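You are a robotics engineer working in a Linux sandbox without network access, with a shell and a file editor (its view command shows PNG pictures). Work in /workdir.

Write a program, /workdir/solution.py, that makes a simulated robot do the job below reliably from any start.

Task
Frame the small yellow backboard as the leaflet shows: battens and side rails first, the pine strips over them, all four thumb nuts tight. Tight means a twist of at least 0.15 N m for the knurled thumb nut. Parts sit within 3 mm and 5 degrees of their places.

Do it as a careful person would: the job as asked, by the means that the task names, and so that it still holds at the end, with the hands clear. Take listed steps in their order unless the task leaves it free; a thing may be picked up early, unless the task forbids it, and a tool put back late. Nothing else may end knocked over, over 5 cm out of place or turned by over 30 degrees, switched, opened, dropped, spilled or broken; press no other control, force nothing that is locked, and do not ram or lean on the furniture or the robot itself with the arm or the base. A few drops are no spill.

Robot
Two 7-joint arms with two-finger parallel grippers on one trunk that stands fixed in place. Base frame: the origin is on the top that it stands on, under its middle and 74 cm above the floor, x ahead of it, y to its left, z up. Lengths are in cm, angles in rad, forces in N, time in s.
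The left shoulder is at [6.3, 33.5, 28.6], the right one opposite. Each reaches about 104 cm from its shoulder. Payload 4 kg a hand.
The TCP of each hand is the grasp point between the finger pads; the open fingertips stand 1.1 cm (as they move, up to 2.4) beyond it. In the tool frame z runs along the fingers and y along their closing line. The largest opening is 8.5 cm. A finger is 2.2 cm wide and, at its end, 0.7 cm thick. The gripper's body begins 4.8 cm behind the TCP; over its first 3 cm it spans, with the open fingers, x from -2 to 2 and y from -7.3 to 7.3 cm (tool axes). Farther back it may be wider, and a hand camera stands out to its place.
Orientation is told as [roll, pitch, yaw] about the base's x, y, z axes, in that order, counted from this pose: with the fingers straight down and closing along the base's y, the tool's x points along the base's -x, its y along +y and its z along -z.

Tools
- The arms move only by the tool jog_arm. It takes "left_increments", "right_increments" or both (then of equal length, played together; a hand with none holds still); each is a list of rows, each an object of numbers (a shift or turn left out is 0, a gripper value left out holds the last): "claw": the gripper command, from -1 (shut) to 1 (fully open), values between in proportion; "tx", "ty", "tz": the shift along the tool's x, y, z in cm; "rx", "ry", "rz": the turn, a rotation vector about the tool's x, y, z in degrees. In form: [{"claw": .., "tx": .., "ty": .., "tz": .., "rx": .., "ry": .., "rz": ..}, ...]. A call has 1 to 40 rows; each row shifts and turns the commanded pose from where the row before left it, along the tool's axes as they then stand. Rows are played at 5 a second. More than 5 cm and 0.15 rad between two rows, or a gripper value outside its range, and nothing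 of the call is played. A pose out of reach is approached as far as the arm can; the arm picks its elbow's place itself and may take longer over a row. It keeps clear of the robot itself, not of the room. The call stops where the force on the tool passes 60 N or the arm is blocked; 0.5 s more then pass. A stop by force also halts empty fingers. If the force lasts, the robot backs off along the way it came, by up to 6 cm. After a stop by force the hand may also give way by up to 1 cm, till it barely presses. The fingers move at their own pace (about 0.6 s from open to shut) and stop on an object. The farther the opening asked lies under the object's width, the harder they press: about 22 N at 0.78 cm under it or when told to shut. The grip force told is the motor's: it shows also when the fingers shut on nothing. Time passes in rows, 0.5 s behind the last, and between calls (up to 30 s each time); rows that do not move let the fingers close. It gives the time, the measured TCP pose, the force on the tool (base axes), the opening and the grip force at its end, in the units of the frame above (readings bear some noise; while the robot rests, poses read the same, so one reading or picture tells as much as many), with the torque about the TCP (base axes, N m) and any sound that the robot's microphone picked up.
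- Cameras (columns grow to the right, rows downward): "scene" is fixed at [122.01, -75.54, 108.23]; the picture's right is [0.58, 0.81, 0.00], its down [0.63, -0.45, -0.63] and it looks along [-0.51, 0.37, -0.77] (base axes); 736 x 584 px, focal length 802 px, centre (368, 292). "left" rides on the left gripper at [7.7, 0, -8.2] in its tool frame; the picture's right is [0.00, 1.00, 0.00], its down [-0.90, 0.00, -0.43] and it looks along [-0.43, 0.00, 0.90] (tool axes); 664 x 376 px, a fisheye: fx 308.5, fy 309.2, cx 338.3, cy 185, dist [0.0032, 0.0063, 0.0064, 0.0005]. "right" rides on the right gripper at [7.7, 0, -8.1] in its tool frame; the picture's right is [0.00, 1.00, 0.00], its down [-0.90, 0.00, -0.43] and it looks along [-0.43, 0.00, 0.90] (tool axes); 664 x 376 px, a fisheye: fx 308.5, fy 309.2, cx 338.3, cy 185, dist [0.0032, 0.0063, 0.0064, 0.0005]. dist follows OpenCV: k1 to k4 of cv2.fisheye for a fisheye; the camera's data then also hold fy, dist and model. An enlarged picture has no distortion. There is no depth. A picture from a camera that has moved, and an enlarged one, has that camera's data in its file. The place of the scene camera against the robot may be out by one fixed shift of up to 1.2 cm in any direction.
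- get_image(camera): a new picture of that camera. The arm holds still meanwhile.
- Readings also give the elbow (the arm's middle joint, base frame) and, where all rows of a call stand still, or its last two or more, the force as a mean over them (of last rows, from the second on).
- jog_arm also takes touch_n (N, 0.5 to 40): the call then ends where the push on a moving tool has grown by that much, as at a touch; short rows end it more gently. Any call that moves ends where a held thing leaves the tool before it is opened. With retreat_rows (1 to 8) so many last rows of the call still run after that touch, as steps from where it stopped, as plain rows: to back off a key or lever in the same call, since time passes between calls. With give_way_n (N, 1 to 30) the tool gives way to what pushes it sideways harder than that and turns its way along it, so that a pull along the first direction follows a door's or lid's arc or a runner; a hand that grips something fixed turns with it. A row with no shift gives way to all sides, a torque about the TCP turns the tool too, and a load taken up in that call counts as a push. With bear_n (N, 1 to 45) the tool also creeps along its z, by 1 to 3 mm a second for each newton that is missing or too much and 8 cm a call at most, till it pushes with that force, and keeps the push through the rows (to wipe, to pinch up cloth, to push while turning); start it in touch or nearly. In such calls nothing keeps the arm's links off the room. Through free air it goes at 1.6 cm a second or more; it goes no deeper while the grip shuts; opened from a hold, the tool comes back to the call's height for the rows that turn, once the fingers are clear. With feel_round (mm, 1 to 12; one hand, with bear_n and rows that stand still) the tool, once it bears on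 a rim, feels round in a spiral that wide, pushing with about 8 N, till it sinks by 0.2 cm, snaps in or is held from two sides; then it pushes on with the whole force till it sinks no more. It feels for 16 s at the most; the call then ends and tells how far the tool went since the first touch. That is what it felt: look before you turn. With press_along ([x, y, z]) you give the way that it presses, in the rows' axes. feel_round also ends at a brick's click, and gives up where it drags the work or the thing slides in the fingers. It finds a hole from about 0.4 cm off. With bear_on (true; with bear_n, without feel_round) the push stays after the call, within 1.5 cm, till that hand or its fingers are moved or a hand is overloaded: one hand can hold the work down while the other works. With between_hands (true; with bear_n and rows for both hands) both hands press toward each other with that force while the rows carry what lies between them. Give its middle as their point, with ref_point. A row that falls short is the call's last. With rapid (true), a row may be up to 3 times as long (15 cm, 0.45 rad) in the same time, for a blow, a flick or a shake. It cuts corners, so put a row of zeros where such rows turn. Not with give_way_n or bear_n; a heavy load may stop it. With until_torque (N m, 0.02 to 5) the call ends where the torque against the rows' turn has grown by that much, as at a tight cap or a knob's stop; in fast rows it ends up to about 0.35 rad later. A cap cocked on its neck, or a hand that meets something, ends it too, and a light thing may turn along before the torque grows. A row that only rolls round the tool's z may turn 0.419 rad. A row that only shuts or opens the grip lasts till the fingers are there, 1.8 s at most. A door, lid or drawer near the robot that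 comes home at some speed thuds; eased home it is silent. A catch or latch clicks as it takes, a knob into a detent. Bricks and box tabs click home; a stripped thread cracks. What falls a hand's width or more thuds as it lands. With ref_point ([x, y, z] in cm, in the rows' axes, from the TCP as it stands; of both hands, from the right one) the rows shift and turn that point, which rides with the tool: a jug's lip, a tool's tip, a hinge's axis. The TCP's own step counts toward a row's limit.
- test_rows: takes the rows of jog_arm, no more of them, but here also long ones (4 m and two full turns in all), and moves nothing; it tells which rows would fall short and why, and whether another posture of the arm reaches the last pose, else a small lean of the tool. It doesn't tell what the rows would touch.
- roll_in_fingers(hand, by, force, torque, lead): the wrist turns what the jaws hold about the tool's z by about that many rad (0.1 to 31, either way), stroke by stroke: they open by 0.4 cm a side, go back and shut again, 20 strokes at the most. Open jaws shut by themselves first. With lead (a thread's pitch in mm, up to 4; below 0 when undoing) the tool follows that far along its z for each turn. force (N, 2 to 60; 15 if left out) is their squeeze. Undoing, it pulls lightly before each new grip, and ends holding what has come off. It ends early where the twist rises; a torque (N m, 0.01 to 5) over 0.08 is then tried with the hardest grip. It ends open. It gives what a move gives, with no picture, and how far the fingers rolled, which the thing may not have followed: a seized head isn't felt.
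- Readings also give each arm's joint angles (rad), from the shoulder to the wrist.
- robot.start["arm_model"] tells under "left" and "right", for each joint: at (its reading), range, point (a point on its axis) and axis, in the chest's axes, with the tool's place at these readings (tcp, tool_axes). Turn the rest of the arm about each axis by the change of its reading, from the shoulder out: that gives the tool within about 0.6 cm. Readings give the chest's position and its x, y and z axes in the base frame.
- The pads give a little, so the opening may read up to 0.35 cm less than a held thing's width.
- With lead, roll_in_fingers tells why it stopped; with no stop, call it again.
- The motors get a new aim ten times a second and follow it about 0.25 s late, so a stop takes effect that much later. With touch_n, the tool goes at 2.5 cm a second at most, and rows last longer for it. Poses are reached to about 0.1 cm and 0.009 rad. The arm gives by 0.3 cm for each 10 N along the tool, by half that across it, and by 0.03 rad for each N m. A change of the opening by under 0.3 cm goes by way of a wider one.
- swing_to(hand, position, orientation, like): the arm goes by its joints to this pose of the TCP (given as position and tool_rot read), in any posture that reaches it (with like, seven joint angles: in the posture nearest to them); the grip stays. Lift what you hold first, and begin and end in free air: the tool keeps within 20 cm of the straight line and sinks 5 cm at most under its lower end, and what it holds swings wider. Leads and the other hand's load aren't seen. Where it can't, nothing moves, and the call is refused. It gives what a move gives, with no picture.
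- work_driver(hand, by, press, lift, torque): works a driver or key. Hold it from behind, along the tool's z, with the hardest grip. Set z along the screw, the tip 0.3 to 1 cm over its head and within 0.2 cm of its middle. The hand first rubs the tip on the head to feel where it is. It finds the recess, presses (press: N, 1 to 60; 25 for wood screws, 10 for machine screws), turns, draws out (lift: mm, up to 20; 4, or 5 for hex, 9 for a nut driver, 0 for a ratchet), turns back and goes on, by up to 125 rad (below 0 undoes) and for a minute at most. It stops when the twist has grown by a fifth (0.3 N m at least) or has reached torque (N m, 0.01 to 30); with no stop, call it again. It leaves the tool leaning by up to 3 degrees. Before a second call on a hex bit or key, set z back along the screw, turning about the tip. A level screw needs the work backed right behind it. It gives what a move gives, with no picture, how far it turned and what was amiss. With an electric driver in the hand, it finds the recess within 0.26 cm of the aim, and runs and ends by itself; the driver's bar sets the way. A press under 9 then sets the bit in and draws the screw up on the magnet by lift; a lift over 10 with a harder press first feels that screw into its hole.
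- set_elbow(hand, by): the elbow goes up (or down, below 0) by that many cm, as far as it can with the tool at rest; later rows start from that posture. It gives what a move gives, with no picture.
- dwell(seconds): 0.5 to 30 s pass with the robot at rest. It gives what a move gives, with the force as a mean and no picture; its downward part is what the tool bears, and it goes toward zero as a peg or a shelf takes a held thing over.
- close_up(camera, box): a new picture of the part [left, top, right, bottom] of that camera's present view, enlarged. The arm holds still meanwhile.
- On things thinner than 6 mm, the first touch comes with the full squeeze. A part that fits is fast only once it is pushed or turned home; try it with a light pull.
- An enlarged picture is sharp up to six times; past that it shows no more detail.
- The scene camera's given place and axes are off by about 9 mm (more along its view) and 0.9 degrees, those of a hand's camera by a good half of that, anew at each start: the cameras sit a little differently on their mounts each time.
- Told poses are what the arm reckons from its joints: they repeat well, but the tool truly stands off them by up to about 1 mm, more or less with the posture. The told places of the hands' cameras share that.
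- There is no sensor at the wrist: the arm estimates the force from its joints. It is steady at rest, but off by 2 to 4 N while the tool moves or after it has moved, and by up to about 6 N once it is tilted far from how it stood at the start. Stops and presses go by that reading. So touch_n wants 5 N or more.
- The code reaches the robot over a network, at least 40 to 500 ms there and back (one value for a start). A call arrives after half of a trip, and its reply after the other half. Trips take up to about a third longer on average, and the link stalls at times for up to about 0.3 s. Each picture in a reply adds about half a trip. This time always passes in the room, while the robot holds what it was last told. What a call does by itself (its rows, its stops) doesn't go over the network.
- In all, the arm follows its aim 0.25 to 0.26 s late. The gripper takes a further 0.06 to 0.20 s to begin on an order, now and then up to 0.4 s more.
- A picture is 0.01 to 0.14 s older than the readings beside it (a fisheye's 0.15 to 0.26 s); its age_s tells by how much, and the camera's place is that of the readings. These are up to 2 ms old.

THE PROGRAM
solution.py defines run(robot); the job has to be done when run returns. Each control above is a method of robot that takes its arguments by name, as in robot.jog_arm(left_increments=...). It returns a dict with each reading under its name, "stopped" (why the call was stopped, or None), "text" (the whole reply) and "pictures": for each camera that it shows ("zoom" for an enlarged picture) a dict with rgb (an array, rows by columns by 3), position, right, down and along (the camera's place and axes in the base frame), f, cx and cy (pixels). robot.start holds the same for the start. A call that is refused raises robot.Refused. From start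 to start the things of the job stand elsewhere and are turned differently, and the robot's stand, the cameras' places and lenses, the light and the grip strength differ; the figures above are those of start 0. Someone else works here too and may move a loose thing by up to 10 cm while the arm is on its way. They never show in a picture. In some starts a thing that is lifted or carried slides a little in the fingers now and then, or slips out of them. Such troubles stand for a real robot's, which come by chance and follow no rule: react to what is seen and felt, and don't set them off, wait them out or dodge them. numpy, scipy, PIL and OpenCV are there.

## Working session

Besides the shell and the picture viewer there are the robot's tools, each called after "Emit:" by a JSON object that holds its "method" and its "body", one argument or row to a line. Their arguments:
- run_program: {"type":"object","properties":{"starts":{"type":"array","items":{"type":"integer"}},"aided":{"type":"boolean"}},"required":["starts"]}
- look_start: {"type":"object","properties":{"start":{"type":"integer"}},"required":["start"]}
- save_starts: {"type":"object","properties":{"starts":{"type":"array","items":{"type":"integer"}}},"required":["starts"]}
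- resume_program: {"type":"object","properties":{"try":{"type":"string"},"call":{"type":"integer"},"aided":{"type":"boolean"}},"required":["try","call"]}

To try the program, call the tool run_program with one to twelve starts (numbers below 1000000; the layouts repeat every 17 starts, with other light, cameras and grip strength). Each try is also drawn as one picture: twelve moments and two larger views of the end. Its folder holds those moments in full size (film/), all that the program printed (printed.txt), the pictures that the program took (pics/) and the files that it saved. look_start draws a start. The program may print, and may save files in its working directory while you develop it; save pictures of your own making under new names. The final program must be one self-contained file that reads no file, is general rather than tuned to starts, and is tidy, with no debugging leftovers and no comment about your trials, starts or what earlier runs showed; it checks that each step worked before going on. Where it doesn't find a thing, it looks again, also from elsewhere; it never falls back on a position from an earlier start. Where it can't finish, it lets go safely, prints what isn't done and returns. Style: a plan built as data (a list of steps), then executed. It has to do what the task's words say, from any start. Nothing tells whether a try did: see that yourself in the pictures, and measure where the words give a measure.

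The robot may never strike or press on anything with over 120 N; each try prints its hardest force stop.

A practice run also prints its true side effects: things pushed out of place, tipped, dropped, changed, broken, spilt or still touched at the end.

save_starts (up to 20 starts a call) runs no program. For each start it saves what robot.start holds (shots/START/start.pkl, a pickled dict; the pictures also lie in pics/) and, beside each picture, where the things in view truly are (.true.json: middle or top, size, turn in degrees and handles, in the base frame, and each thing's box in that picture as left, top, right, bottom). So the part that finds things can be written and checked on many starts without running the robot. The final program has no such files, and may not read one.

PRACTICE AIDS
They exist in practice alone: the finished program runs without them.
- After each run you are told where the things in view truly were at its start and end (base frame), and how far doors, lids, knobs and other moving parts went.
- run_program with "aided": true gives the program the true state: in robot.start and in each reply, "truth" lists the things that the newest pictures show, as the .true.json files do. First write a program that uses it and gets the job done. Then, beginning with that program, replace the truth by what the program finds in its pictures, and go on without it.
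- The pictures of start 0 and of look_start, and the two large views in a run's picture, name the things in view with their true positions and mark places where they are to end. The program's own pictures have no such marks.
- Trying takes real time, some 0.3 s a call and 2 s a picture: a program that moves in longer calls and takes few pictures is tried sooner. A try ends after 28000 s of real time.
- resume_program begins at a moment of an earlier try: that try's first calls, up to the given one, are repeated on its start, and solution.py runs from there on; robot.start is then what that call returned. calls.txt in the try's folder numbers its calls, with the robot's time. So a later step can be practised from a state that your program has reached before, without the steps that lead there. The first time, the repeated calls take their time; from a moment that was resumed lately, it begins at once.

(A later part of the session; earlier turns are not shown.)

```bash
cd /workdir; sed -n 400,731p src/g_job.py
```

```text
                             for share in np.linspace(0, 1, int(norm(shove.way) / 0.3) + 2)])
        if shove.on_top:
            hand.jog(rows, bear_n=6.0, press_along=(-hand.pose[2, :3]).tolist())
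        else:
            hand.jog(rows, touch_n=GUARD)
        hand.rise(3.0)
        part.pose = shove.result

    def size_up(self, part):
        """Looks closely at the part, and first shoves it if need be; returns it and its grasp."""
        looked_from, shoves = None, 0
        for _ in range(14):
            grasp = self.grasp_for(part)
            shove = self.shove_for(part, grasp) if shoves < 3 else None
            if not (grasp or shove):
                break
            pose = (grasp or shove).pose
            if looked_from is None or norm(looked_from[:3, 3] - pose[:3, 3]) > 5:
                found = self.look_closely(part, pose)
                looked_from, part = (pose, found) if found else (None, self.look_around(part))
            elif shove and part.score > LIKELY:
                self.shove(part, shove)
                looked_from, shoves = None, shoves + 1
            elif grasp:
                return part, grasp
            else:
                break
        raise Setback(f'there is no way to take the {part.kind}')

    def draw_clear(self, part):
        """Draws a gripped bar lengthwise away from the arm's foot, if its end lies under that."""
        foot, points, along = Boxes(ROBOT), apply(part.pose, part_points(part)), part.pose[:3, 0] * (1, 1, 0)
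        if part.kind != 'nut' and foot.clearance(points) < -0.7:
            ways = [length * np.sign(along @ (part.place - SHOULDER)) * along for length in np.arange(1, 8, 0.5)]
            way = next((way for way in ways if foot.clearance(points + way) > 0.2), ways[0])
            self.hand.move(frame(place=way + (0, 0, 0.2)) @ self.hand.pose, step=0.5, touch_n=GUARD)

    def pick(self, part):
        """Takes the part, lifts it, and looks how it lies in the fingers."""
        hand = self.hand
        part, grasp = self.size_up(part)
        self.travel(approach(grasp.pose, 3.0), grasp.opening)
        hand.settle(approach(grasp.pose, 3.0), 0, 0.08 if part.kind == 'nut' else 0.15)
        if hand.move(grasp.pose, step=0.6, touch_n=GUARD) and hand.pose[2, 3] > grasp.pose[2, 3] + 0.4:
            raise Setback(f'the fingers met something on the way to the {part.kind}')
        self.held = invert(hand.pose) @ grasp.pose @ grasp.held
        hand.pinch(retreat(grasp.opening) > 0)
        if hand.opening < grasp.width - 0.6:
            raise Setback(f'the fingers missed the {part.kind}')
        self.loose.remove(part)
        self.part, self.width, hand.holding = part, grasp.width, True
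        self.draw_clear(part)
        gripped_at, nut = hand.pose, part.kind == 'nut'
        hand.rise(1.5, step=0.3)
        if not nut:
            hand.rise(1.5 if is_handy(part, self.held) else 2.9, step=0.8)
        if self.measure_held(hand.look(CLOSE if nut else TALL)):
            askew = not nut and abs(self.held[1, 0]) > 0.11
        else:
            askew = hand.opening > grasp.width + 0.13
        if askew:
            self.let_down(gripped_at)
            raise Setback(f'the {part.kind} sits askew in the fingers')

    def measure_held(self, view):
        """Finds the part in the fingers again, in case it has slid; returns it if it is seen."""
        kind, tool = self.part.kind, self.hand.pose
        if self.hand.opening < 0.6:
            self.hand.holding = False
            raise Setback(f'the {kind} slipped out of the fingers')
        if kind == 'nut':
            freedom = np.array([0.4, 0.4, 0.3, 0.1, 0.1, 0.01])
            starts = [move @ self.held for move in (np.eye(4), shift(-0.5), shift(0.5), shift(z=0.5))]
            starts += [frame(place=self.held[:3, 3]) @ turn('y', pitch) @ frame(self.held[:3, :3])
                       for pitch in (-20, 20, -45, 45)]
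        else:
            freedom = np.array([0.6, 0.15, 0.4, 0.02, 0.08, 0.03])
            starts = [turn('y', pitch) @ self.held @ turn('z', yaw)
                      for yaw in (0, -3.5, 3.5, -7, 7) for pitch in (0, -10, 10)]
            starts += [self.held @ turn('x', roll) for roll in (-12, 12) if self.hand.opening > self.width + 0.1]
            starts += [self.held @ shift(slide) for slide in sorted(np.r_[-10:0, 1:11], key=abs)]
        tries = []
        for start in starts:
            part = Thing(kind, self.part.shape if kind == 'nut' else self.part.shape.without(END), tool @ start)
            if fit(part, [view], COARSE[1:] + FINE[-1:], freedom) > 0.8 and not tries:
                break
            tries.append(part)
        else:
            part = max(tries, key=lambda part: rate(Thing(kind, self.part.shape, part.pose), [view]) + part.score
                       + 0.2 * (part is tries[0]) - 0.03 * norm(part.place - tries[0].place))
        if part.score < 0.6:
            return None
        self.held = invert(tool) @ part.pose
        return part

    def set_down(self):
        """Lays the held part flat on a free spot of the work board."""
        hand, part = self.hand, self.part
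        obstacles = self.obstacles(extra=self.board.boxes()[:1])
        landings = plan_landings(part, self.held, self.width, self.work_board, obstacles, hand.pose)
        over = shift(z=1.2 if part.kind == 'nut' else 2.5)
        for pose in itertools.islice(landings, 0, 400, 10):
            if self.route(over @ pose, None) and hand.can_follow(shift(z=3) @ pose, pose):
                self.travel(over @ pose)
                return self.let_down(pose)
        raise Setback(f'there is no room to lay the {part.kind} down')

    def let_down(self, pose):
        """Lowers the held part to a pose of the tool, or till it touches, and lets go of it."""
        hand, part = self.hand, self.part
        hand.move(pose, step=0.5, touch_n=6.0)
        lying = hand.pose @ self.held
        hand.let_go(hand.opening + leeway(posture(pose)[0, 5]))
        hand.move(hand.pose @ shift(z=-3.0), shift(z=2) @ hand.pose @ shift(z=-3.0), step=1.0)
        flat = shift(*lying[:2, 3], WORK_BOARD_SIZE[2] + KINDS[part.kind].size[2] / 2) @ turn('z', heading(lying))
        part.pose = flat if tilt(lying) < 70 else lying
        self.loose.append(part)

    def take(self, step):
        """Ends with the step's place clear and a part for it in the hand, gripped fit to be put there."""
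        self.pick(self.choose(step))
        for _ in range(5):
            is_due = self.part.kind == step.kind and not self.in_the_way(step)
            if is_due and is_handy(self.part, self.held):
                return
            self.set_down()
            self.pick(self.part if is_due else self.choose(step))
        raise Setback(f'the {step.kind} does not come to lie flat')

    # ---- putting a part in its place

    def seats(self, step):
        """The tool's poses that hold the part in its place, one for each way round."""
        place = self.board.pose @ slot(step)
        held = self.held if self.held[2, 2] < 0 else self.held @ turn('x', 180)
        return [place @ turn('z', angle) @ invert(held) for angle in range(0, 360, 5 if step.kind == 'nut' else 180)]

    def line_up(self, step):
        """Looks at the held part and its pegs in one picture; returns the tool's pose for its place."""
        hand, nut = self.hand, step.kind == 'nut'
        rise = STUD_TOP + 1.0 - step.z + KINDS[step.kind].size[2] / 2
        for _ in range(3):
            inward = self.board.pose[:3, :3] @ np.array([-step.x, -step.y, 0]) / np.hypot(step.x, step.y)
            seat = handiest(self.seats(step), 160 if nut else 130)
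            self.travel(frame(place=(0, 0, rise) + (-1.8 * seat[:3, 0] if nut else 3.6 * inward)) @ seat)
            view = hand.look(CLOSE if nut else TALL)
            part = self.measure_held(view)
            if part is None or not is_handy(part, self.held):
                raise Setback(f'the {step.kind} has shifted in the fingers')
            if nut:
                expected = self.board.pose @ shift(step.x, step.y, STUD_TOP)
                thing = Thing('stud', STUD, expected)
                fit(thing, [view], FINE, np.array([0.3, 0.3, 0.03, 0.002, 0.002, 0.01]), part.boxes())
            else:
                expected = self.board.pose
                thing = Thing('backboard', self.board.shape, expected)
                fit(thing, [view], COARSE[2:], np.array([0.3, 0.3, 0.1, 0.002, 0.002, 0.004]),
                    part.boxes() + self.occluders(self.board))
            if thing.score > (0.2 if nut else 0.4) and norm(thing.place - expected[:3, 3]) < 0.4:
                seat = max(self.seats(step), key=lambda pose: pose[:3, 0] @ seat[:3, 0])
                return thing.pose @ invert(expected) @ seat
            self.overlook()
        raise Setback('the pegs are not seen where they should be')

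    def hover(self, step, lever, tolerance):
        """Brings the held part just over its pegs; returns the tool's height for its place."""
        hand, seat = self.hand, self.line_up(step)
        above = shift(z=engagement(step) + 0.4) @ seat
        hand.move(shift(z=hand.pose[2, 3] - above[2, 3]) @ above, above, step=0.8)
        hand.settle(above, lever, tolerance)
        return seat[2, 3]

    def press_home(self, step, floor):
        """Pushes the held bar down till the tool is at this height; returns whether it is on its pegs.

        A bar that goes between two others is shaken lengthwise while its ends pass their edges.
        """
        hand, kind = self.hand, KINDS[step.kind]
        along = (self.board.pose @ slot(step))[:3, 0]
        for _ in range(3):
            gap, sways, poses = hand.pose[2, 3] - floor, itertools.cycle((0.3, 0, -0.3, 0)), [hand.pose]
            height = gap
            while height > -0.2:
                between_edges = kind.stud_holes is None and abs(height - kind.size[2]) < 0.4
                height -= 0.07 if between_edges else 0.3
                poses.append(frame(place=between_edges * next(sways) * along + (0, 0, height - gap)) @ poses[0])
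            hand.jog(rows_through(poses), touch_n=15.0)
            if hand.pose[2, 3] - floor > 0.3:
                hand.bear_down(18.0, 8, feel_round=3.0)
            if hand.pose[2, 3] - floor < 0.3:
                break
        return hand.pose[2, 3] - floor < engagement(step) - 0.45

    def release(self):
        self.hand.let_go(3.9)
        self.hand.rise(4.0)

    def slide_on(self, step):
        """Pushes the held bar down over its pegs and lets go of it."""
        kind = KINDS[step.kind]
        for _ in range(3):
            floor = self.hover(step, kind.stud_holes or kind.dowel_holes, 0.06)
            with contextlib.suppress(Setback):
                if not self.press_home(step, floor):
                    self.hand.rise(1.2, step=0.5)
                    continue
            return self.release()
        raise Setback(f'the {step.kind} does not go over its pegs')

    def press_again(self, step, bar):
        """Grips a bar that hangs on its pegs and pushes it down."""
        hand = self.hand
        reach = TIP + 0.4 - KINDS[step.kind].size[2] / 2
        pose = handiest([tool_pose(bar.place + (0, 0, reach), heading(bar.pose) + half) for half in (0, 180)])
        self.travel(shift(z=4) @ pose, 4.4)
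        hand.move(pose, step=0.6, touch_n=GUARD)
        hand.pinch(False)
        place = self.board.pose @ slot(step)
        amends = place @ invert(shift(*bar.place[:2], place[2, 3]) @ turn('z', heading(bar.pose)))
        ends = apply(bar.pose, bar.shape.core[[0, -1]])
        if abs(apply(amends, ends) - ends).max() > 0.25:
            hand.move(amends @ hand.pose, step=0.2)
        self.press_home(step, hand.pose[2, 3] - bar.place[2] + place[2, 3])
        self.release()

    def run_down(self, step):
        """Turns the nut between the fingers down its stud till it is tight, and lets go of it."""
        hand = self.hand
        hand.holding = False
        for _ in range(6):
            tight = hand.call('roll_in_fingers', hand='right', by=31, force=15, torque=TIGHT, lead=PITCH)
            if hand.opening < 2.6:
                hand.let_go(3.6)
                hand.unwind()
                break
            hand.unwind()
            if tight:
                return self.release()
            hand.lift_elbow()
            hand.move(tool_pose((*hand.pose[:2, 3], self.board.place[2] + step.z + TIP - 0.1),
                                heading(hand.pose @ DOWN)), step=0.5)
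        raise Setback('the nut does not get tight')

    def screw_on(self, step):
        """Sets the held nut on its stud and turns it down.

        A nut that seems not to be on is turned back before it is lifted, lest it take the frame along.
        """
        hand, rim = self.hand, engagement(step) - 0.15
        for _ in range(3):
            floor = self.hover(step, 0, 0.04)
            hand.bear_down(6.0, 14)
            if hand.pose[2, 3] - floor > rim:
                hand.bear_down(8.0, 5, feel_round=3.0)
            if 0.15 < hand.pose[2, 3] - floor < rim:
                return self.run_down(step)
            hand.move(swing((hand.pose @ self.held)[:3, 3], 60) @ hand.pose)
            hand.rise(floor + engagement(step) + 1.0 - hand.pose[2, 3], step=0.5)
        raise Setback('the nut does not go onto its stud')

    def tighten(self, step, nut):
        """Grips a nut that is on its stud and turns it on."""
        pose = upright(nut.place + (0, 0, TIP - 0.3))
        self.travel(shift(z=2.5) @ pose, 4.2)
        self.hand.settle(shift(z=2.5) @ pose, 0, 0.1)
        self.hand.move(pose, step=0.6, touch_n=GUARD)
        self.run_down(step)

    # ---- the steps

    def carry_out(self, step, attempt):
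        """One attempt at a step.  After a failed one, the part may be anywhere, in its place too."""
        nut, part = step.kind == 'nut', None
        if attempt:
            self.free_hand()
            self.go_home()
        if step.action == 'tighten':
            part, _ = self.sight(step)
            if part is None:
                raise Setback('the nut is not on its stud')
            self.tighten(step, part)
        else:
            if attempt and self.work_board:
                part, _ = self.sight(step)
            if part is None:
                if attempt or self.work_board is None:
                    self.survey(attempt)
                self.take(step)
                (self.screw_on if nut else self.slide_on)(step)
        for _ in range(3):
            part, down = self.sight(step)
            if down:
                return
            if part is None:
                break
            (self.tighten if nut else self.press_again)(step, part)
        raise Setback(f'the {step.kind} does not sit in its place')

    def see_to(self, step):
        """Tries a step till it has worked; returns whether it has."""
        for attempt in range(ATTEMPTS):
            try:
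                self.carry_out(step, attempt)
            except FAILURES as failure:
                print(f'{step.action} {step.kind}: {failure}')
                continue
            if step.action == 'fit':
                self.board.shape = self.board.shape.joined(SHAPES[step.kind], slot(step))
            self.done.append(step)
            return True
        return False

    def withdraw(self):
        """Leaves the hand empty and clear of the work."""
        for _ in range(3):
            try:
                self.free_hand()
                return self.go_home()
            except FAILURES as failure:
                print(f'withdrawing: {failure}')


def run(robot):
    job = Job(robot)
    try:
        job.get_ready()
        all(job.see_to(step) for step in PLAN)
    except Setback as setback:
        print(f'getting ready: {setback}')
    job.withdraw()
    left = [f'{step.action} {step.kind}' for step in PLAN if step not in job.done]
    print('Not done: ' + ', '.join(left) if left else 'The backboard is framed and all four nuts are tight.')
```

```bash
cd /workdir; cat src/d_find.py
```

```text
# ---------------------------------------------------------------- finding things

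CORNER, EXTENT, CELL = np.array([-8.0, -42.0]), (126, 48), 0.1     # the part of the table that is searched
FOUND, LIKELY, SURE = 0.5, 0.6, 0.75
FACE = WORK_BOARD_SIZE[2] + BACKBOARD_SIZE[2]


def ring(image, radius):
    """The image read at ten places round each of its pixels."""
    angles = np.arange(10) * np.pi / 5
    return (np.roll(image, (round(radius / CELL * np.cos(a)), round(radius / CELL * np.sin(a))), (0, 1))
            for a in angles)


def peaks(image, least, radius, most):
    """Value, column and row of the highest local maxima."""
    rows, columns = np.nonzero((image >= least) & (image == cv2.dilate(image, np.ones((2 * radius + 1,) * 2))))
    return sorted(zip(image[rows, columns], columns, rows), reverse=True)[:most]


class Chart:
    """A view redrawn from straight above, as if all that it shows lay at one height."""

    def __init__(self, view, height):
        self.view, self.height, self.floor = view, height, height - 1.8
        size = (round(EXTENT[0] / CELL), round(EXTENT[1] / CELL))
        cells = np.stack(np.meshgrid(np.arange(EXTENT[0]), np.arange(EXTENT[1])), -1).reshape(-1, 2)
        shown = view.shows(np.c_[CORNER + cells + 0.5, np.full(len(cells), height)])
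        self.shown = cv2.resize(shown.reshape(EXTENT[::-1]).astype(np.float32), size)
        lens = np.array([[view.focal, 0, view.centre[0]], [0, view.focal, view.centre[1]], [0, 0, 1]])
        plane = np.array([[CELL, 0, CORNER[0]], [0, CELL, CORNER[1]], [0, 0, height], [0, 0, 1]])
        self.tone = cv2.warpPerspective(view.tone(), lens @ invert(view.pose)[:3] @ plane, size,
                                        flags=cv2.INTER_LINEAR | cv2.WARP_INVERSE_MAP,
                                        borderMode=cv2.BORDER_REPLICATE)
        grey = cv2.GaussianBlur(cv2.transform(self.tone, np.full((1, 3), 1 / 3)), (0, 0), 1.2)
        self.holes = (functools.reduce(np.minimum, ring(grey, 0.8)) - grey) * self.shown

    def point(self, spot, height):
        """Where the sight line through a spot of the chart is at this height."""
        eye = self.view.pose[:3, 3]
        ray = np.r_[spot, self.height] - eye
        return eye + ray * (height - eye[2]) / ray[2]

    def is_free(self, spot, boxes):
        return not covered(self.point(spot, self.height - 0.6)[None], self.view, boxes)

    def lines(self):
        """At half the resolution: edge strength, its two parts by doubled angle, and dark holes."""
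        smooth = cv2.GaussianBlur(self.tone, (0, 0), 1.0)
        dx, dy = (cv2.Sobel(smooth, -1, *order, scale=0.25) for order in ((1, 0), (0, 1)))
        thin = cv2.Canny((1000 * dx).astype(np.int16), (1000 * dy).astype(np.int16), 15, 25, L2gradient=True)
        xx, yy, xy = (cv2.transform(product, np.ones((1, 3))) for product in (dx * dx, dy * dy, dx * dy))
        gain = 4.5 * self.shown * (thin > 0) / (xx + yy + 0.065 ** 2)
        maps = cv2.GaussianBlur(cv2.merge([gain * (xx + yy), gain * (xx - yy), gain * 2 * xy]), (0, 0), 1.8)
        holes = cv2.dilate(np.clip(self.holes / 0.25, 0, 1), np.ones((5, 5)))
        return np.dstack([maps, holes])[::2, ::2]

    def nut_spots(self):
        """Small brass-coloured patches, and dark holes in anything yellowish or bright."""
        yellow = cv2.GaussianBlur(self.tone[..., 1] - self.tone[..., 2], (0, 0), 5)
        around = np.array(list(ring(yellow, 2.3)), np.float16)
        around.partition(-3, axis=0)
        patches = (yellow - around[-3]) * self.shown
        bright = cv2.GaussianBlur(self.tone[..., 1], (0, 0), 5) > np.log(225)
        holes = self.holes * ((yellow > 0.35) | bright)
        return [(is_hole, CORNER + CELL * np.array(spot[1:]))
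                for is_hole, spots in ((True, peaks(holes, 0.2, 8, 30)), (False, peaks(patches, 0.12, 12, 10)))
                for spot in spots]


def rectangles(lines, templates, most):
    """For each (length, width, hole offsets): the best few (score, middle, heading) in the lines."""
    cell = 2 * CELL
    left, top, width, height = cv2.boundingRect((lines[..., 0] > 0.1).astype(np.uint8))
    half = np.array([width, height]) / 2 + 10
    found = [[] for _ in templates]
    for angle in np.arange(0, 180, 1.5):
        axes = turn('z', angle)[:2, :2]
        size = (2 * np.abs(axes.T) @ half).astype(int)
        back = np.c_[axes, (left + width / 2, top + height / 2) - axes @ size / 2]
        strength, cos, sin, holes = cv2.split(
            cv2.warpAffine(lines, back, tuple(size), flags=cv2.INTER_LINEAR | cv2.WARP_INVERSE_MAP))
        aligned = cv2.addWeighted(cos, 2.5 * np.cos(np.radians(2 * angle)), sin, 2.5 * np.sin(np.radians(2 * angle)), 0)
        sides, ends = (np.clip(part - 1.5 * strength, 0, 1) for part in (-aligned, aligned))
        best = cv2.blur(sides, (70, 1)).max(axis=1)
        for hits, (length, breadth, offsets) in zip(found, templates):
            gap, reach = round(breadth / cell), round(length / 2 / cell)
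            rows = np.nonzero(best[gap:] * best[:-gap] > 0.2)[0]
            if len(rows) == 0:
                continue
            first, second = (cv2.blur(sides[rows + step], (2 * reach + 1, 1)) for step in (0, gap))
            end = np.mean([ends[rows + round(share * gap)] for share in np.linspace(0.15, 0.85, 7)], axis=0)
            end = cv2.dilate(end, np.ones((1, 3)))
            terms = [np.sqrt(np.abs(first * second))] * 2 + [(np.roll(end, reach, 1) + np.roll(end, -reach, 1)) / 2]
            if offsets:
                terms.append(np.mean([np.roll(holes[rows + gap // 2], round(x / cell), 1) for x in offsets], axis=0))
            hits += [(score, CORNER + cell * (back @ (x, rows[y] + gap / 2, 1)), angle)
                     for score, x, y in peaks(np.mean(terms, axis=0), 0.4, 1, 3 * most)]
    return [distinct(hits, most) for hits in found]


def distinct(hits, most):
    kept = []
    for hit in sorted(hits, key=lambda hit: -hit[0]):
        if len(kept) < most and all(norm(hit[1] - other[1]) > 1.0 for other in kept):
            kept.append(hit)
    return kept


def find_backboard(view, shape, face, rises=(0,)):
    """The backboard with its face at about this height, if the view shows its outline at a rise over that."""
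    best = Thing('backboard', shape, np.eye(4))
    for rise in rises:
        chart = Chart(view, face + rise)
        for _, middle, angle in rectangles(chart.lines(), [(*BACKBOARD_SIZE[:2], ())], 3)[0]:
            board = Thing('backboard', shape, shift(*middle, face) @ turn('z', angle))
            if fit(board, [view], COARSE, np.array([2, 2, 1, 0.02, 0.02, 0.2])) > best.score:
                best = board
    return best if best.score > FOUND else None


def agree(sightings, mount):
    """Fits the camera's mount so that all sightings of the backboard agree, and returns the board."""
    first = sightings[0][1]
    prior = shift(*first.place[:2], FACE) @ turn('z', heading(first.pose))
    board, matches = Thing('backboard', BACKBOARD, prior), []
    for view, seen in sightings:
        seen.pose = nearest_twin(seen.pose, prior)
        matches.append((view, view.match(seen, 0.15)))
    for reach in (4.0, 2.0, 0.5):
        adjust([(board, matches, prior, LEVEL)], reach, mount)
    return board


def find_work_board(views, others):
    """The rectangle of the work board's size that is greyest within its rim."""
    lines, warmth, shown = None, 0.0, 1e-6
    for chart in (Chart(view, WORK_BOARD_SIZE[2]) for view in views):
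        own = chart.lines()
        lines = own if lines is None else np.where(own[..., :1] > lines[..., :1], own, lines)
        warmth += (chart.tone[..., 0] - chart.tone[..., 2]) * chart.shown
        shown += chart.shown
    warmth /= shown
    rim = np.linspace(-1, 1, 20)[:, None] * (0, WORK_BOARD_SIZE[1] / 2, 0)

    def contrast(pose):
        inner, outer = (
            cv2.remap(warmth, np.float32([(apply(pose, rim + (end * (WORK_BOARD_SIZE[0] / 2 + step), 0, 0))[:, :2]
                                           - CORNER) / CELL for end in (-1, 1)]), None, cv2.INTER_LINEAR)
            for step in (-0.8, 0.8))
        return np.median(outer - inner, axis=1).min()

    poses = [shift(*middle, WORK_BOARD_SIZE[2]) @ turn('z', angle) @ shift(x)
             for _, middle, angle in rectangles(lines, [(*WORK_BOARD_SIZE[:2], ())], 2)[0]
             for x in np.arange(-30, 30, 0.5)]
    boards = [Thing('work board', WORK_BOARD, pose) for pose in sorted(poses, key=contrast)[-3:]]
    boards = [board for board in boards if fit(board, views, COARSE, LEVEL, others) > 0.6 * FOUND]
    return max(boards, key=lambda board: board.score, default=None)


Guess = namedtuple('Guess', 'score kind chart middle heading roll')


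def outline_guesses(chart, kinds):
    """Bars that lie flat or on their sides, wherever the chart has such a rectangle."""
    templates, cases = [], []
    for name in kinds:
        kind = KINDS[name]
        length, width, height = kind.size
        offsets = [sign * x for x in (kind.dowel_holes, kind.stud_holes) if x for sign in (-1, 1)]
        templates += [(length, width, offsets), (length, height, ())]
        cases += [(name, 0), (name, 90)]
    return [Guess(score - roll / 600, name, chart, middle, angle, roll)
            for (name, roll), hits in zip(cases, rectangles(chart.lines(), templates, 6))
            for score, middle, angle in hits]


def hole_guesses(chart, kinds, taken):
    """Bars wherever two dark spots outside the taken boxes lie as far apart as their dowel holes."""
    spots = [(value, CORNER + CELL * np.array(spot)) for value, *spot in peaks(chart.holes, 0.1, 8, 50)]
    spots = [(value, spot) for value, spot in spots if chart.is_free(spot, taken)]
    return [Guess(0.3 + min(first, second), name, chart, (a + b) / 2, np.degrees(np.arctan2(*(b - a)[::-1])), 0)
            for (first, a), (second, b) in itertools.combinations(spots, 2) for name in kinds
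            if abs(norm(b - a) / (2 * KINDS[name].dowel_holes) - 1.01) < 0.07]


def guessed_bar(guess, roll, aside=0.0):
    """The bar, rolled so far, whose upper face has its middle where the guess has it."""
    _, width, height = KINDS[guess.kind].size
    stance = turn('z', guess.heading) @ shift(y=aside) @ turn('x', roll)
    face = stance[:3, 1] * width / 2 if roll == 90 else stance[:3, 2] * height / 2
    middle = guess.chart.point(guess.middle, guess.chart.floor + 2 * face[2]) - face
    return Thing(guess.kind, SHAPES[guess.kind], frame(place=middle) @ stance)


def best_bar(guess, thorough, views, others):
    stances = [(guess.roll, 0)]
    if thorough:
        stances = [(roll, 0) for roll in (0, -25, 25, -60, 60)] + [(90, y) for y in (-1.4, -0.7, 0, 0.7, 1.4)]
    tries = [guessed_bar(guess, roll, aside) for roll, aside in stances]
    for bar in tries:
        fit(bar, [guess.chart.view], COARSE[:5], LOOSE, others)
    bar = max(tries, key=lambda bar: bar.score)
    if bar.score > 0.6 * FOUND:
        fit(bar, views, COARSE[2:], LOOSE, others)
    return bar


def best_nut(chart, spot, is_hole, views, others):
    """The nut that fits best at a spot of a chart: flat either way up, leaning, or on its rim."""
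    stances = [(0, 0), (180, 0)] + [(lean, angle) for lean in (45, 90) for angle in range(0, 360, 45)]
    freedom, tries = np.array([0.7, 0.7, 0.7, 0.3, 0.3, 0.01]), []
    for lean, angle in stances:
        stance = turn('z', angle) @ turn('x', lean)
        face = 0.6 * is_hole * stance[:3, 2] * np.sign(stance[:3, 2] @ (chart.view.pose[:3, 3] - (*spot, 0)))
        nut = Thing('nut', SHAPES['nut'], frame(place=chart.point(spot, chart.floor + 0.8 + face[2]) - face) @ stance)
        fit(nut, [chart.view], COARSE[2:5], freedom, others)
        tries.append(nut)
        if lean == 180 and max(nut.score for nut in tries) > SURE + 0.05:
            break
    tries = sorted(tries, key=lambda nut: -nut.score)[:4]
    for nut in tries:
        fit(nut, views, COARSE[1:], freedom, others)
    return max(tries, key=lambda nut: nut.score)


def covered(points, view, boxes):
    """Whether the view shows most of the points in or behind the boxes, or, if low, in front of them."""
    eye = view.pose[:3, 3]
    ends = np.where(points[:, 2:] > 3.3, points[:, 2:] - 0.2, 0)
    return Boxes(boxes).hide(eye, eye + (points - eye) * (eye[2] - ends) / (eye[2] - points[:, 2:])).mean() > 0.45


def find_parts(views, wanted, known, backboard, heights):
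    """Finds the wanted kinds of parts, each as often as it is listed, apart from the known ones.

    Their tops are sought at about the given heights.  Doubtful finds are taken last.
    """
    taken = [box for part in known for box in part.boxes()] + backboard.boxes()[1:]
    wanted, candidates, found = list(wanted), [], []

    def is_new(part, view):
        return part.kind in wanted and not covered(apply(part.pose, part.shape.core), view, taken)

    def is_plain(part):
        core = apply(part.pose, part.shape.core)
        return -0.2 < part.place[2] < 9 and np.any([view.shows(core) for view in views], axis=0).mean() > 0.6

    def consider(part, view, least):
        if part.score > least and is_new(part, view) and is_plain(part):
            wanted.remove(part.kind)
            found.append(part)
            taken.extend(part.boxes())
        elif (part, view) not in candidates:
            candidates.append((part, view))

    def reconsider(least):
        for part, view in sorted(candidates, key=lambda pair: -pair[0].score):
            if part not in found:
                consider(part, view, least)

    def kinds():
        return sorted(set(wanted) - {'nut'})

    def seek_bars(charts):
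        guesses = [guess for chart in charts if kinds() for guess in outline_guesses(chart, kinds())]
        for thorough in (False, True):
            if thorough:
                guesses += [guess for chart in charts if kinds() for guess in hole_guesses(chart, kinds(), taken)]
            tried = 0
            for guess in sorted(guesses, key=lambda guess: -guess.score):
                if tried < 30 and is_new(guessed_bar(guess, guess.roll), guess.chart.view):
                    bar = best_bar(guess, thorough, views, taken)
                    tried += bar.score < SURE
                    consider(bar, guess.chart.view, SURE if thorough or tilt(bar.pose) < 30 else 1)

    def seek_nuts(charts):
        spots = [(is_hole, spot, chart) for chart in charts if 'nut' in wanted for is_hole, spot in chart.nut_spots()]
        for is_hole, spot, chart in sorted(spots, key=lambda entry: entry[0]):
            if 'nut' in wanted and chart.is_free(spot, taken):
                consider(best_nut(chart, spot, is_hole, views, taken), chart.view, SURE)

    for height in heights:
        charts = [Chart(view, height) for view in views if wanted]
        for seek in (seek_bars, seek_nuts):
            seek(charts)
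            reconsider(LIKELY)
        charts.clear()
    reconsider(FOUND)
    return found
```

```bash
cd /workdir; sed -n 175,262p runs/034_start1040/calls.txt | cut -c1-170; cat dev/t21.py; cat dev/trace.py | head -150
```

```text
175 295.2 s jog_arm
176 297.4 s jog_arm
177 298.9 s jog_arm
178 301.1 s jog_arm
179 302.2 s jog_arm
180 303.1 s jog_arm
181 303.3 s close_up
182 308.6 s jog_arm
183 309.4 s jog_arm
184 309.6 s close_up
185 312.6 s jog_arm
186 316.1 s jog_arm
187 317.8 s jog_arm
188 319.3 s jog_arm
189 321.3 s jog_arm
190 322.2 s jog_arm
191 322.4 s close_up
192 322.9 s test_rows
193 328.1 s jog_arm
194 329.0 s jog_arm
195 329.1 s close_up
196 329.5 s test_rows
197 333.5 s jog_arm
198 336.0 s jog_arm
199 342.8 s jog_arm
200 344.1 s jog_arm
201 344.3 s test_rows
202 347.2 s jog_arm
203 348.0 s jog_arm
204 348.2 s close_up
205 349.2 s test_rows
206 350.7 s jog_arm
207 352.9 s jog_arm
208 354.9 s jog_arm
209 357.1 s jog_arm
210 359.3 s jog_arm
211 360.8 s jog_arm
212 362.7 s jog_arm
213 368.4 s jog_arm
214 370.2 s swing_to
215 371.8 s jog_arm
216 372.7 s jog_arm
217 372.8 s close_up
218 375.2 s jog_arm
219 376.1 s jog_arm
220 376.2 s close_up
221 377.4 s jog_arm
222 378.3 s jog_arm
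223 378.5 s close_up
224 379.1 s test_rows
225 381.2 s jog_arm
226 382.1 s jog_arm
227 382.2 s close_up
228 382.6 s test_rows
229 384.1 s jog_arm
230 386.4 s jog_arm
231 387.8 s jog_arm
232 390.1 s jog_arm
233 390.9 s jog_arm
234 391.1 s close_up
235 397.9 s jog_arm
236 398.8 s jog_arm
237 399.0 s close_up
238 400.9 s jog_arm
239 404.3 s jog_arm
240 466.9 s roll_in_fingers
241 469.2 s jog_arm
242 471.2 s set_elbow
243 472.1 s jog_arm
244 534.1 s roll_in_fingers
245 536.5 s jog_arm
246 538.1 s set_elbow
247 539.0 s jog_arm
248 581.0 s roll_in_fingers
249 582.0 s jog_arm
250 583.6 s jog_arm
251 585.1 s jog_arm
252 587.2 s jog_arm
253 588.0 s jog_arm
254 588.2 s close_up
255 590.8 s jog_arm
256 591.6 s jog_arm
257 591.8 s close_up
258 592.2 s test_rows
259 595.6 s jog_arm
260 596.5 s jog_arm
261 596.6 s close_up
262 597.0 s test_rows
# replay of a clean run on its logged pictures: t21.py RUN [slip calls]   (kinematic stand-in for the robot)
import sys,os,glob,json,re
os.chdir('/tmp')
src=open('/workdir/dev/core.py').read()+open('/workdir/dev/trace.py').read()
exec(src)
run_=sys.argv[1]; slips=[int(a) for a in sys.argv[2:]]
calls=[l.split()[-1] for l in open(f'/workdir/runs/{run_}/calls.txt') if l[0].isdigit()]
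files=sorted(glob.glob(f'/workdir/runs/{run_}/pics/*_zoom.json'),key=lambda f:int(os.path.basename(f).split('_')[0]))
class End(BaseException): pass
class Fake:
    class Refused(Exception): pass
    def __init__(s):
        s.T=dict(left=tool_pose((54,-1,32),0),right=tool_pose((49,-54,32),0)); s.o=8.5; s.n=0; s.start=s.read()
    def read(s,stopped=None):
        r=dict(stopped=stopped,text='',time_s=0,right_opening=s.o,right_ft_force=[0,0,0],right_moment=[0,0,0],left_elbow=[0,0,0]); r['right_joint angles']=[0]*7
        for h,T in s.T.items(): r[h+'_position']=T[:3,3].tolist(); r[h+'_tool_rot']=Rotation.from_matrix((T@DOWN)[:3,:3]).as_euler('xyz').tolist()
        return r
    def tick(s,n):
        while s.n<len(calls) and calls[s.n]=='set_elbow' and n!='set_elbow': s.n+=1; _N[0]+=1
        s.n+=1
        if s.n>len(calls) or calls[s.n-1]!=n: P('OUT OF STEP',s.n,n,calls[s.n-1:s.n+3])
    def jog_arm(s,**k):
        s.tick('jog_arm')
        for h in s.T:
            for r in k.get(h+'_increments',[]):
                s.T[h]=s.T[h]@from_twist([r.get(a,0) for a in('tx','ty','tz')]+[np.radians(r.get(a,0)) for a in('rx','ry','rz')])
                if 'claw' in r and h=='right': s.o=2.41 if r['claw']==-1 else (r['claw']+1)*4.25
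        return s.read('the held thing left the tool' if s.n in slips else None)
    def swing_to(s,**k): s.tick('swing_to'); s.T['right']=tool_pose(HOME,90); return s.read()
    def test_rows(s,**k): s.tick('test_rows'); return dict(text='every row')
    def close_up(s,**k):
        if not files: raise End
        s.tick('close_up'); f=files.pop(0); d=json.load(open(f)); d['rgb']=cv2.imread(f[:-4]+'png')[...,::-1].copy()
        off=norm(apply(s.T['right'],CAMERA)-d['position']); P('   pic',os.path.basename(f),'off %.1f'%off)
        s.n=[i for i,c in enumerate(calls) if c=='close_up'][-len(files)-1]+1
        return dict(pictures=dict(zoom=d))
_route=Job.route
def route(s,goal,opening):
    r=_route(s,goal,opening)
    if s.hand.holding:
        pts=np.vstack([gripper_points(round(s.hand.opening,1))[::2],apply(s.held,part_points(s.part))])
        def why(T):
            o=s.obstacles(); g=(np.abs(o.local(apply(T,pts)))-o.halves).max(axis=1).min(axis=1); i=g.argmin()
            return f'{g[i]:.2f} box{F(invert(np.r_[o.into[i],[[0,0,0,1]]])[:3,3],1)}{F(o.halves[i].ravel(),1)}'
        P(' ROUTE',[TP(p) for p in r],'start',why(s.hand.pose),'goal',why(goal))
    return r
Job.route=route
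run(Fake())


# ================= dev tracing =================
import pickle as _pk, time as _tm, traceback as _tb
_OUT=open('out.txt','w'); _T0=_tm.time(); _PICS=[]; _JOB=[None]; _N=[0]
def P(*a):
    print(*a,file=_OUT,flush=True)
def F(x,d=2): return np.array2string(np.round(np.asarray(x,float),d)+0.,separator=',',max_line_width=200,suppress_small=True).replace(' ','')
def D(p): return f'{p.kind}{F(p.place)} h{heading(p.pose):.1f} T{tilt(p.pose):.0f} s{p.score:.2f}'
def TP(T):
    q=posture(T)[0]; return f'{F(T[:3,3])} yaw{(q[3]+q[1])%360:.1f} l{q[4]:.1f} r{q[5]:.1f} d{q[6]:.0f}'
class _Spy:
    def __init__(s,r): s.r=r; s.start=r.start; s.Refused=r.Refused
    def __getattr__(s,n):
        def f(**k):
            t=_tm.time(); _N[0]+=1
            try: r=getattr(s.r,n)(**k)
            except Exception as e: P('   #%d'%_N[0],n,'EXC',repr(e)[:300]); raise
            rows=k.get('right_increments'); opt={a:b for a,b in k.items() if a not in('right_increments','left_increments','press_along','camera','hand')}
            if n=='close_up': _PICS.append(dict(pic=dict(r['pictures']['zoom'],rgb=cv2.imencode('.jpg',r['pictures']['zoom']['rgb'][...,::-1],[1,96])[1]),tool=_JOB[0].hand.pose,opening=_JOB[0].hand.opening,mount=_JOB[0].hand.mount.copy(),call=_N[0],truth=r.get('truth'))); P(f'   #{_N[0]} PIC {len(_PICS)-1}')
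            elif n=='test_rows':
                if 'every row' not in r['text']: P(f'   #{_N[0]} test',r['text'][:300].replace('\n',' | '))
            elif 'right_position' in r:
                T=frame(Rotation.from_euler('xyz',r['right_tool_rot']).as_matrix(),r['right_position'])@DOWN
                ex=' | '.join(l for l in r['text'].split('\n') if not l.startswith(('left','right','chest','time_s')) and l.strip())
                P(f'   #{_N[0]} {n[:4]}{len(rows) if rows else ""}',opt or '',TP(T),'F'+F(r['right_ft_force'],0),'Mz%.2f'%r['right_moment'][2],'o%.2f'%r['right_opening'],'q'+F(r['right_joint angles'],1),'t%.0f/%.0f'%(r['time_s'],_tm.time()-_T0),ex[:400])
            return r
        return f
def _wrap(name,after=None,before=None):
    g=getattr(Job,name)
    def f(self,*a,**k):
        _JOB[0]=self
        if before: P(before(self,*a))
        try: r=g(self,*a,**k)
        except Setback as e: P(' !!',name,e); raise
        if after: P(after(self,r,*a))
        return r
    setattr(Job,name,f)
_wrap('get_ready',lambda s,r:'left elbow '+F(s.hand.readings['left_elbow'])+F(s.hand.readings['left_position']))
_NM={'small yellow backboard':'backboard','yellow frame batten':'batten','brown side rail':'side rail','short pine cover strip':'short strip','long pine cover strip':'long strip','knurled thumb nut':'nut'}
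def _cmp(s):
    T={}
    for p in _PICS[-7:]:
        t=p['truth'] or []
        for x in (t['things'] if isinstance(t,dict) else t):
            if x['name'] in _NM and not any(k[0]==_NM[x['name']] and norm(np.subtract(k[1],x['centre']))<.3 for k in T): T[(_NM[x['name']],tuple(x['centre']))]=x
    out=[]; known=s.loose+[Thing(st.kind,None,s.board.pose@slot(st)) for st in s.done]
    for (k,c),x in T.items():
        if k!='backboard' and not any(p.kind==k and norm(p.place-c)<.45 for p in known): out.append(f' MISSED {k}{F(c)} yaw{x["yaw"]} T{x["tilt"]}')
    for p in s.loose if T else []:
        if not any(p.kind==k and norm(p.place-c)<.45 for k,c in T): out.append(' GHOST '+D(p))
    return ''.join('\n'+o for o in out)
_wrap('survey',lambda s,r,*a:'SURVEY mount'+F(to_twist(s.hand.mount),3)+' '+D(s.board)+' '+D(s.work_board)+'\n  '+'\n  '.join(D(p) for p in s.loose)+_cmp(s))
def _save(s,step,attempt):
    if s.work_board: _pk.dump(dict(board=s.board.pose,wb=s.work_board.pose,loose=[(p.kind,p.pose,p.score) for p in s.loose],done=[PLAN.index(d) for d in s.done],mount=s.hand.mount),open(f'state{_N[0]}.pkl','wb'))
    return f'=== STEP {PLAN.index(step)} {step.action} {step.kind} attempt {attempt} after call {_N[0]}'
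_wrap('carry_out',before=_save)
def _H(s): return F(s.held[:3,3])+' rot'+F(np.degrees(to_twist(nearest_twin(s.held@(DOWN if s.held[2,2]<0 else np.eye(4)),np.eye(4)))[3:]),1)
_wrap('shove',before=lambda s,p,v:f' SHOVE top={v.on_top} {D(p)} by {F(v.way)} at {TP(v.pose)} expect {F(v.result[:3,3])} h{heading(v.result):.0f}')
_wrap('grasp_for',lambda s,g,p:f' NO GRASP {D(p)}' if g is None else f' grasp {D(p)} -> c{g.cost:.1f} {TP(g.pose)} o{g.opening} skew{(heading(g.pose@g.held)-heading(p.pose)+90)%180-90:.0f} x{g.held[0,3]:.1f}')
_wrap('recheck',lambda s,r,ps,v:' recheck '+'; '.join(D(p) for p in ps))
_wrap('search',lambda s,r,*v:' search '+'; '.join(D(p) for p in r)+' missing '+str(s.missing()))
_wrap('measure_held',lambda s,r,v:' held '+_H(s)+(f' s{r.score:.2f}' if r else ' UNSEEN')+f' handy={is_handy(s.part,s.held)}',lambda s,v:' held before '+_H(s))
_wrap('line_up',lambda s,r,st:' line_up '+TP(r)+' vs board '+F(handiest(s.seats(st))[:3,3]))
_wrap('overlook',lambda s,r,*a:' overlook '+D(s.board))
_wrap('glance',lambda s,r,st,tw:' SIGHT '+D(r[0])+f' gap{r[1]:.2f} err'+F(to_twist(invert(s.board.pose@slot(st))@r[0].pose),2) if r[0] else ' SIGHT none')
_wrap('set_down',lambda s,r:' set down '+D(s.part)); _wrap('pick'); _wrap('press_again',before=lambda *a:' PRESS AGAIN')
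_wrap('in_the_way',lambda s,r,st:' IN THE WAY '+'; '.join(D(p) for p in r) if r else ' way clear')
def restore(job,file):
    d=_pk.load(open(file,'rb')); job.hand.mount[:]=d['mount']; sh=BACKBOARD
    job.done=[PLAN[i] for i in d['done']]
    for st in job.done[:12]: sh=sh.joined(SHAPES[st.kind],slot(st))
    job.board=Thing('backboard',sh,d['board'],1); job.work_board=Thing('work board',WORK_BOARD,d['wb'],1)
    job.loose=[Thing(k,SHAPES[k],p,s) for k,p,s in d['loose']]; _JOB[0]=job
_run=run
def traced(body):
    def run(robot):
        try: body(_Spy(robot))
        except BaseException as e:
            P(_tb.format_exc()); print('CRASH',repr(e)[:200])
        finally:
            _pk.dump(_PICS,open('views.pkl','wb')); P('END real %.0f cpu %.0f'%(_tm.time()-_T0,_tm.process_time()))
    return run
run=traced(_run)
```

```bash
cd /workdir; cat src/a_head.py src/b_shapes.py
```

```text
"""Frames the yellow backboard: battens, side rails, pine strips, then the four thumb nuts.

The right hand does the work and its camera does the looking.  Every thing is found by fitting
the edges of its shape to pictures.  Lengths are in cm, angles in degrees unless said otherwise,
and a pose is a 4 x 4 matrix in the base frame.
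"""
import contextlib
import copy
import functools
import itertools
from collections import namedtuple

import cv2
import numpy as np
from scipy.spatial.transform import Rotation

cv2.setNumThreads(1)

# ---------------------------------------------------------------- the kit and the plan

Kind = namedtuple('Kind', 'size dowel_holes stud_holes')
KINDS = {
    'batten': Kind((28.0, 2.4, 1.8), 6.0, 12.8),
    'side rail': Kind((15.1, 2.4, 1.8), 4.0, None),
    'short strip': Kind((20.0, 2.4, 1.2), 4.0, 8.8),
    'long strip': Kind((23.1, 2.4, 1.2), 6.0, None),
    'nut': Kind((2.52, 2.52, 1.2), None, None),
}
BACKBOARD_SIZE = (28.0, 20.0, 0.9)
WORK_BOARD_SIZE = (80.0, 32.0, 0.9)
DOWEL_TOP, STUD_TOP = 2.9, 4.15     # over the backboard's face

# The steps in the leaflet's order.  Each names what is done to a part, and the middle and the turn
# of the part's place in the frame of the backboard's face.
Step = namedtuple('Step', 'action kind x y z turn')
CORNERS = [(x, y) for y in (8.8, -8.8) for x in (-12.8, 12.8)]
PLAN = (
    [Step('fit', 'batten', 0.0, y, 0.9, 0) for y in (8.8, -8.8)]
    + [Step('fit', 'side rail', x, 0.0, 0.9, 90) for x in (-12.8, 12.8)]
    + [Step('fit', 'short strip', x, 0.0, 2.4, 90) for x in (-12.8, 12.8)]
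    + [Step('fit', 'long strip', 0.0, y, 2.4, 0) for y in (8.8, -8.8)]
    + [Step('fit', 'nut', x, y, 3.6, 0) for x, y in CORNERS]
    + [Step('tighten', 'nut', x, y, 3.6, 0) for x, y in CORNERS]
)


# ---------------------------------------------------------------- poses

def frame(rotation=None, place=(0, 0, 0)):
    pose = np.eye(4)
    if rotation is not None:
        pose[:3, :3] = rotation
    pose[:3, 3] = place
    return pose


def shift(x=0.0, y=0.0, z=0.0):
    return frame(place=(x, y, z))


def turn(axis, degrees):
    pose = np.eye(4)
    a, b = {'x': (1, 2), 'y': (2, 0), 'z': (0, 1)}[axis]
    cos, sin = np.cos(np.radians(degrees)), np.sin(np.radians(degrees))
    pose[a, a], pose[a, b], pose[b, a], pose[b, b] = cos, -sin, sin, cos
    return pose


def invert(pose):
    return np.linalg.inv(pose)


def apply(pose, points):
    return np.asarray(points) @ pose[:3, :3].T + pose[:3, 3]


def from_twist(twist):
    """The pose of a shift and a rotation vector (rad)."""
    return frame(cv2.Rodrigues(np.array(twist[3:], float))[0], twist[:3])


def to_twist(pose):
    return np.r_[pose[:3, 3], Rotation.from_matrix(pose[:3, :3]).as_rotvec()]


def heading(pose):
    return np.degrees(np.arctan2(pose[1, 0], pose[0, 0]))


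def tilt(pose):
    """The angle between the pose's z axis and the vertical, whichever end is up."""
    return np.degrees(np.arccos(min(1.0, abs(pose[2, 2]))))


def nearest_twin(pose, other):
    """The pose, or the same turned half round its z axis, whichever is nearer to the other."""
    return pose if pose[:3, 0] @ other[:3, 0] >= 0 else pose @ turn('z', 180)


def norm(vector):
    return float(np.linalg.norm(vector))


# ---------------------------------------------------------------- shapes

SIDE, END, HOLE, ROUND = range(4)


class Shape:
    """A rigid thing: its edges, its upright rods, and the boxes that it fills.

    An edge row holds a point, its tangent, the normals of the two faces and the edge's sort.
    """

    def __init__(self):
        self.edges = np.zeros((0, 13))
        self.rods = []
        self.boxes = []
        self.core = np.zeros((1, 3))

    def add_edges(self, points, tangent, first, second, sort):
        columns = [np.broadcast_to(c, points.shape) for c in (points, tangent, first, second)]
        self.edges = np.vstack([self.edges, np.column_stack(columns + [np.full(len(points), sort)])])

    def add_box(self, size, z=0.0):
        half, axes = np.array(size) / 2, np.eye(3)
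        self.boxes.append((shift(z=z), half))
        for along, a, b in ((0, 1, 2), (1, 0, 2), (2, 0, 1)):
            count = int(np.clip(size[along] / 0.6, (7, 7, 4)[along], 40))
            spread = (np.arange(count) + 0.5) / count * 2 - 1
            for sign_a, sign_b in itertools.product((-1, 1), repeat=2):
                first, second = sign_a * axes[a], sign_b * axes[b]
                points = (spread[:, None] * axes[along] + first + second) * half + (0, 0, z)
                self.add_edges(points, axes[along], first, second, END if along else SIDE)

    def add_circle(self, centre, radius, face, sort, count=12):
        angle = np.arange(count) * 2 * np.pi / count
        out = np.c_[np.cos(angle), np.sin(angle), 0 * angle]
        face = np.array([0, 0, face])
        self.add_edges(centre + radius * out, np.cross((0, 0, 1), out), face,
                       face if sort == HOLE else out, sort)

    def add_peg(self, x, y, radius, top, tip_radius):
        self.rods.append((x, y, radius, 0.1, top - 0.2, ROUND))
        self.add_circle(np.array([x, y, top]), tip_radius, 1, ROUND, 8)
        self.boxes.append((shift(x, y, top / 2), np.array([0.75 * radius, 0.75 * radius, top / 2])))

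    def joined(self, other, pose):
        """This shape with another one fixed to it at a pose that is not tilted."""
        whole = Shape()
        moved = other.edges.copy()
        moved[:, :12] = (moved[:, :12].reshape(-1, 3) @ pose[:3, :3].T).reshape(-1, 12)
        moved[:, :3] += pose[:3, 3]
        x, y, z = pose[:3, 3]
        whole.edges = np.vstack([self.edges, moved])
        whole.rods = self.rods + [(x, y, r, z + low, z + high, ROUND) for _, _, r, low, high, _ in other.rods]
        whole.boxes = self.boxes + other.boxes_at(pose)
        return whole

    def without(self, sort):
        shape = copy.copy(self)
        shape.edges = self.edges[self.edges[:, 12] != sort]
        return shape

    def boxes_at(self, pose):
        return [(pose @ place, half) for place, half in self.boxes]

    def outline(self, eye):
        """Points, tangents and sorts of the edges that face an eye given in the shape's frame."""
        sight = eye - self.edges[:, :3]
        sight /= np.linalg.norm(sight, axis=1)[:, None]
        facing = np.maximum((sight * self.edges[:, 6:9]).sum(1), (sight * self.edges[:, 9:12]).sum(1))
        rows = [self.edges[facing > np.where(self.edges[:, 12] == HOLE, 0.3, 0.02)][:, [0, 1, 2, 3, 4, 5, 12]]]
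        for x, y, radius, low, high, sort in self.rods:
            away = eye[:2] - (x, y)
            if norm(away) > 2 * radius:
                angles = np.arctan2(away[1], away[0]) + np.array([-1, 1]) * np.arccos(radius / norm(away))
                rows.append([(x + radius * np.cos(a), y + radius * np.sin(a), z, 0, 0, 1, sort)
                             for a in angles for z in np.linspace(low, high, 3 + int(1.5 * (high - low)))])
        rows = np.vstack(rows)
        return rows[:, :3], rows[:, 3:6], rows[:, 6].astype(int)


def bar_shape(kind):
    shape = Shape()
    shape.add_box(kind.size)
    shape.core = np.linspace(-0.45, 0.45, 15)[:, None] * (kind.size[0], 0, 0)
    for x, radius in ((kind.dowel_holes, 0.46), (kind.stud_holes, 0.375)):
        for sign, face in itertools.product((-1, 1), repeat=2) if x else ():
            shape.add_circle(np.array([sign * x, 0, face * kind.size[2] / 2]), radius, face, HOLE, 16)
    return shape


def nut_shape(radius=1.265, collar=0.66, step=-0.26, hole=0.31):
    """A knurled disc on a collar; the collar's edges show only where its wall does."""
    shape = Shape()
    for r, low, high, sort in ((radius, step, 0.6, ROUND), (collar, -0.6, step, END)):
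        half = np.array([0.92 * r, 0.39 * r, (high - low) / 2])
        shape.boxes += [(shift(z=(low + high) / 2) @ turn('z', angle), half) for angle in (0, 45, 90, 135)]
        shape.rods.append((0, 0, r, low + 0.12, high - 0.12, sort))
        for z, face in ((low, -1), (high, 1)):
            shape.add_circle(np.array([0, 0, z]), r, face * (sort == ROUND), sort, int(30 * r))
    for face in (-1, 1):
        shape.add_circle(np.array([0, 0, 0.6 * face]), hole, face, HOLE, 16)
    return shape


def board_shape(size, pegs=False):
    """A board whose frame lies in the middle of its upper face."""
    shape = Shape()
    shape.add_box(size, -size[2] / 2)
    if pegs:
        for a, b in itertools.product((-1, 1), repeat=2):
            shape.add_peg(6.0 * a, 8.8 * b, 0.4, DOWEL_TOP, 0.29)
            shape.add_peg(12.8 * a, 4.0 * b, 0.4, DOWEL_TOP, 0.29)
            shape.add_peg(12.8 * a, 8.8 * b, 0.3, STUD_TOP, 0.2)
    return shape


SHAPES = {name: nut_shape() if name == 'nut' else bar_shape(kind) for name, kind in KINDS.items()}
SEATED_NUT = nut_shape(hole=0.2)    # the stud's tip shows in its hole
BACKBOARD = board_shape(BACKBOARD_SIZE, pegs=True)
WORK_BOARD = board_shape(WORK_BOARD_SIZE)


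class Thing:
    """A shape at a pose, with how well the pictures bear it out."""

    def __init__(self, kind, shape, pose, score=0.0):
        self.kind, self.shape, self.pose, self.score = kind, shape, pose, score

    @property
    def place(self):
        return self.pose[:3, 3]

    def boxes(self):
        return self.shape.boxes_at(self.pose)


class Boxes:
    """Boxes, each a pose and half sizes, packed for quick tests of many points."""

    def __init__(self, boxes):
        self.into = invert(np.reshape([pose for pose, _ in boxes], (-1, 4, 4)))[:, :3].astype(np.float32)
        self.halves = np.array([half for _, half in boxes], np.float32).reshape(-1, 3, 1)

    def local(self, points):
        """The points in each box's axes, by box, axis and point."""
        points = np.vstack([np.transpose(points), np.ones(len(points))]).astype(np.float32)
        return (self.into.reshape(-1, 4) @ points).reshape(-1, 3, points.shape[1])

    def gaps(self, points):
        """For each box, the least gap to the points, below 0 if a point lies inside."""
        return (np.abs(self.local(points)) - self.halves).max(axis=1).min(axis=1)

    def clearance(self, points):
        return float(self.gaps(points).min(initial=np.inf))

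    def hide(self, eye, points):
        """Which of the points are hidden from the eye."""
        start = self.local([eye])
        ray = self.local(points) - start + 1e-6
        near, far = (0.04 - self.halves - start) / ray, (self.halves - 0.04 - start) / ray
        enter, leave = np.minimum(near, far).max(axis=1), np.maximum(near, far).min(axis=1)
        return ((enter < leave) & (enter < 1) & (leave > 0)).any(axis=0)


def finger_reach(opening):
    """How far the fingertips stand beyond the TCP."""
    return float(np.interp(opening, (2.4, 3.3, 5.0, 7.0, 8.5), (2.4, 2.33, 2.08, 1.6, 1.08)))


def gripper_boxes(opening):
    """The fingers, the gripper's body, the wrist and the camera, in the tool frame."""
    tip, inner = finger_reach(opening), opening / 2
    boxes = []
    for side in (-1, 1):
        for low, high, thick in ((0, 1.2, 0.8), (1.2, 2.6, 1.3), (2.6, 4.2, 2.0), (4.2, 7.2, 3.4)):
            boxes.append((shift(0, side * (inner + thick / 2), tip - (low + high) / 2),
                          np.array([1.1 if low < 4 else 1.9, thick / 2, (high - low) / 2])))
    boxes.append((shift(z=-6.3), np.array([2.0, 6.3 + opening / 8.5, 1.5])))
    boxes.append((shift(z=-20.0), np.array([4.2, 4.6, 12.2])))
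    boxes.append((shift(7.9, 0, -10.6), np.array([2.2, 2.6, 2.4])))
    return boxes
```

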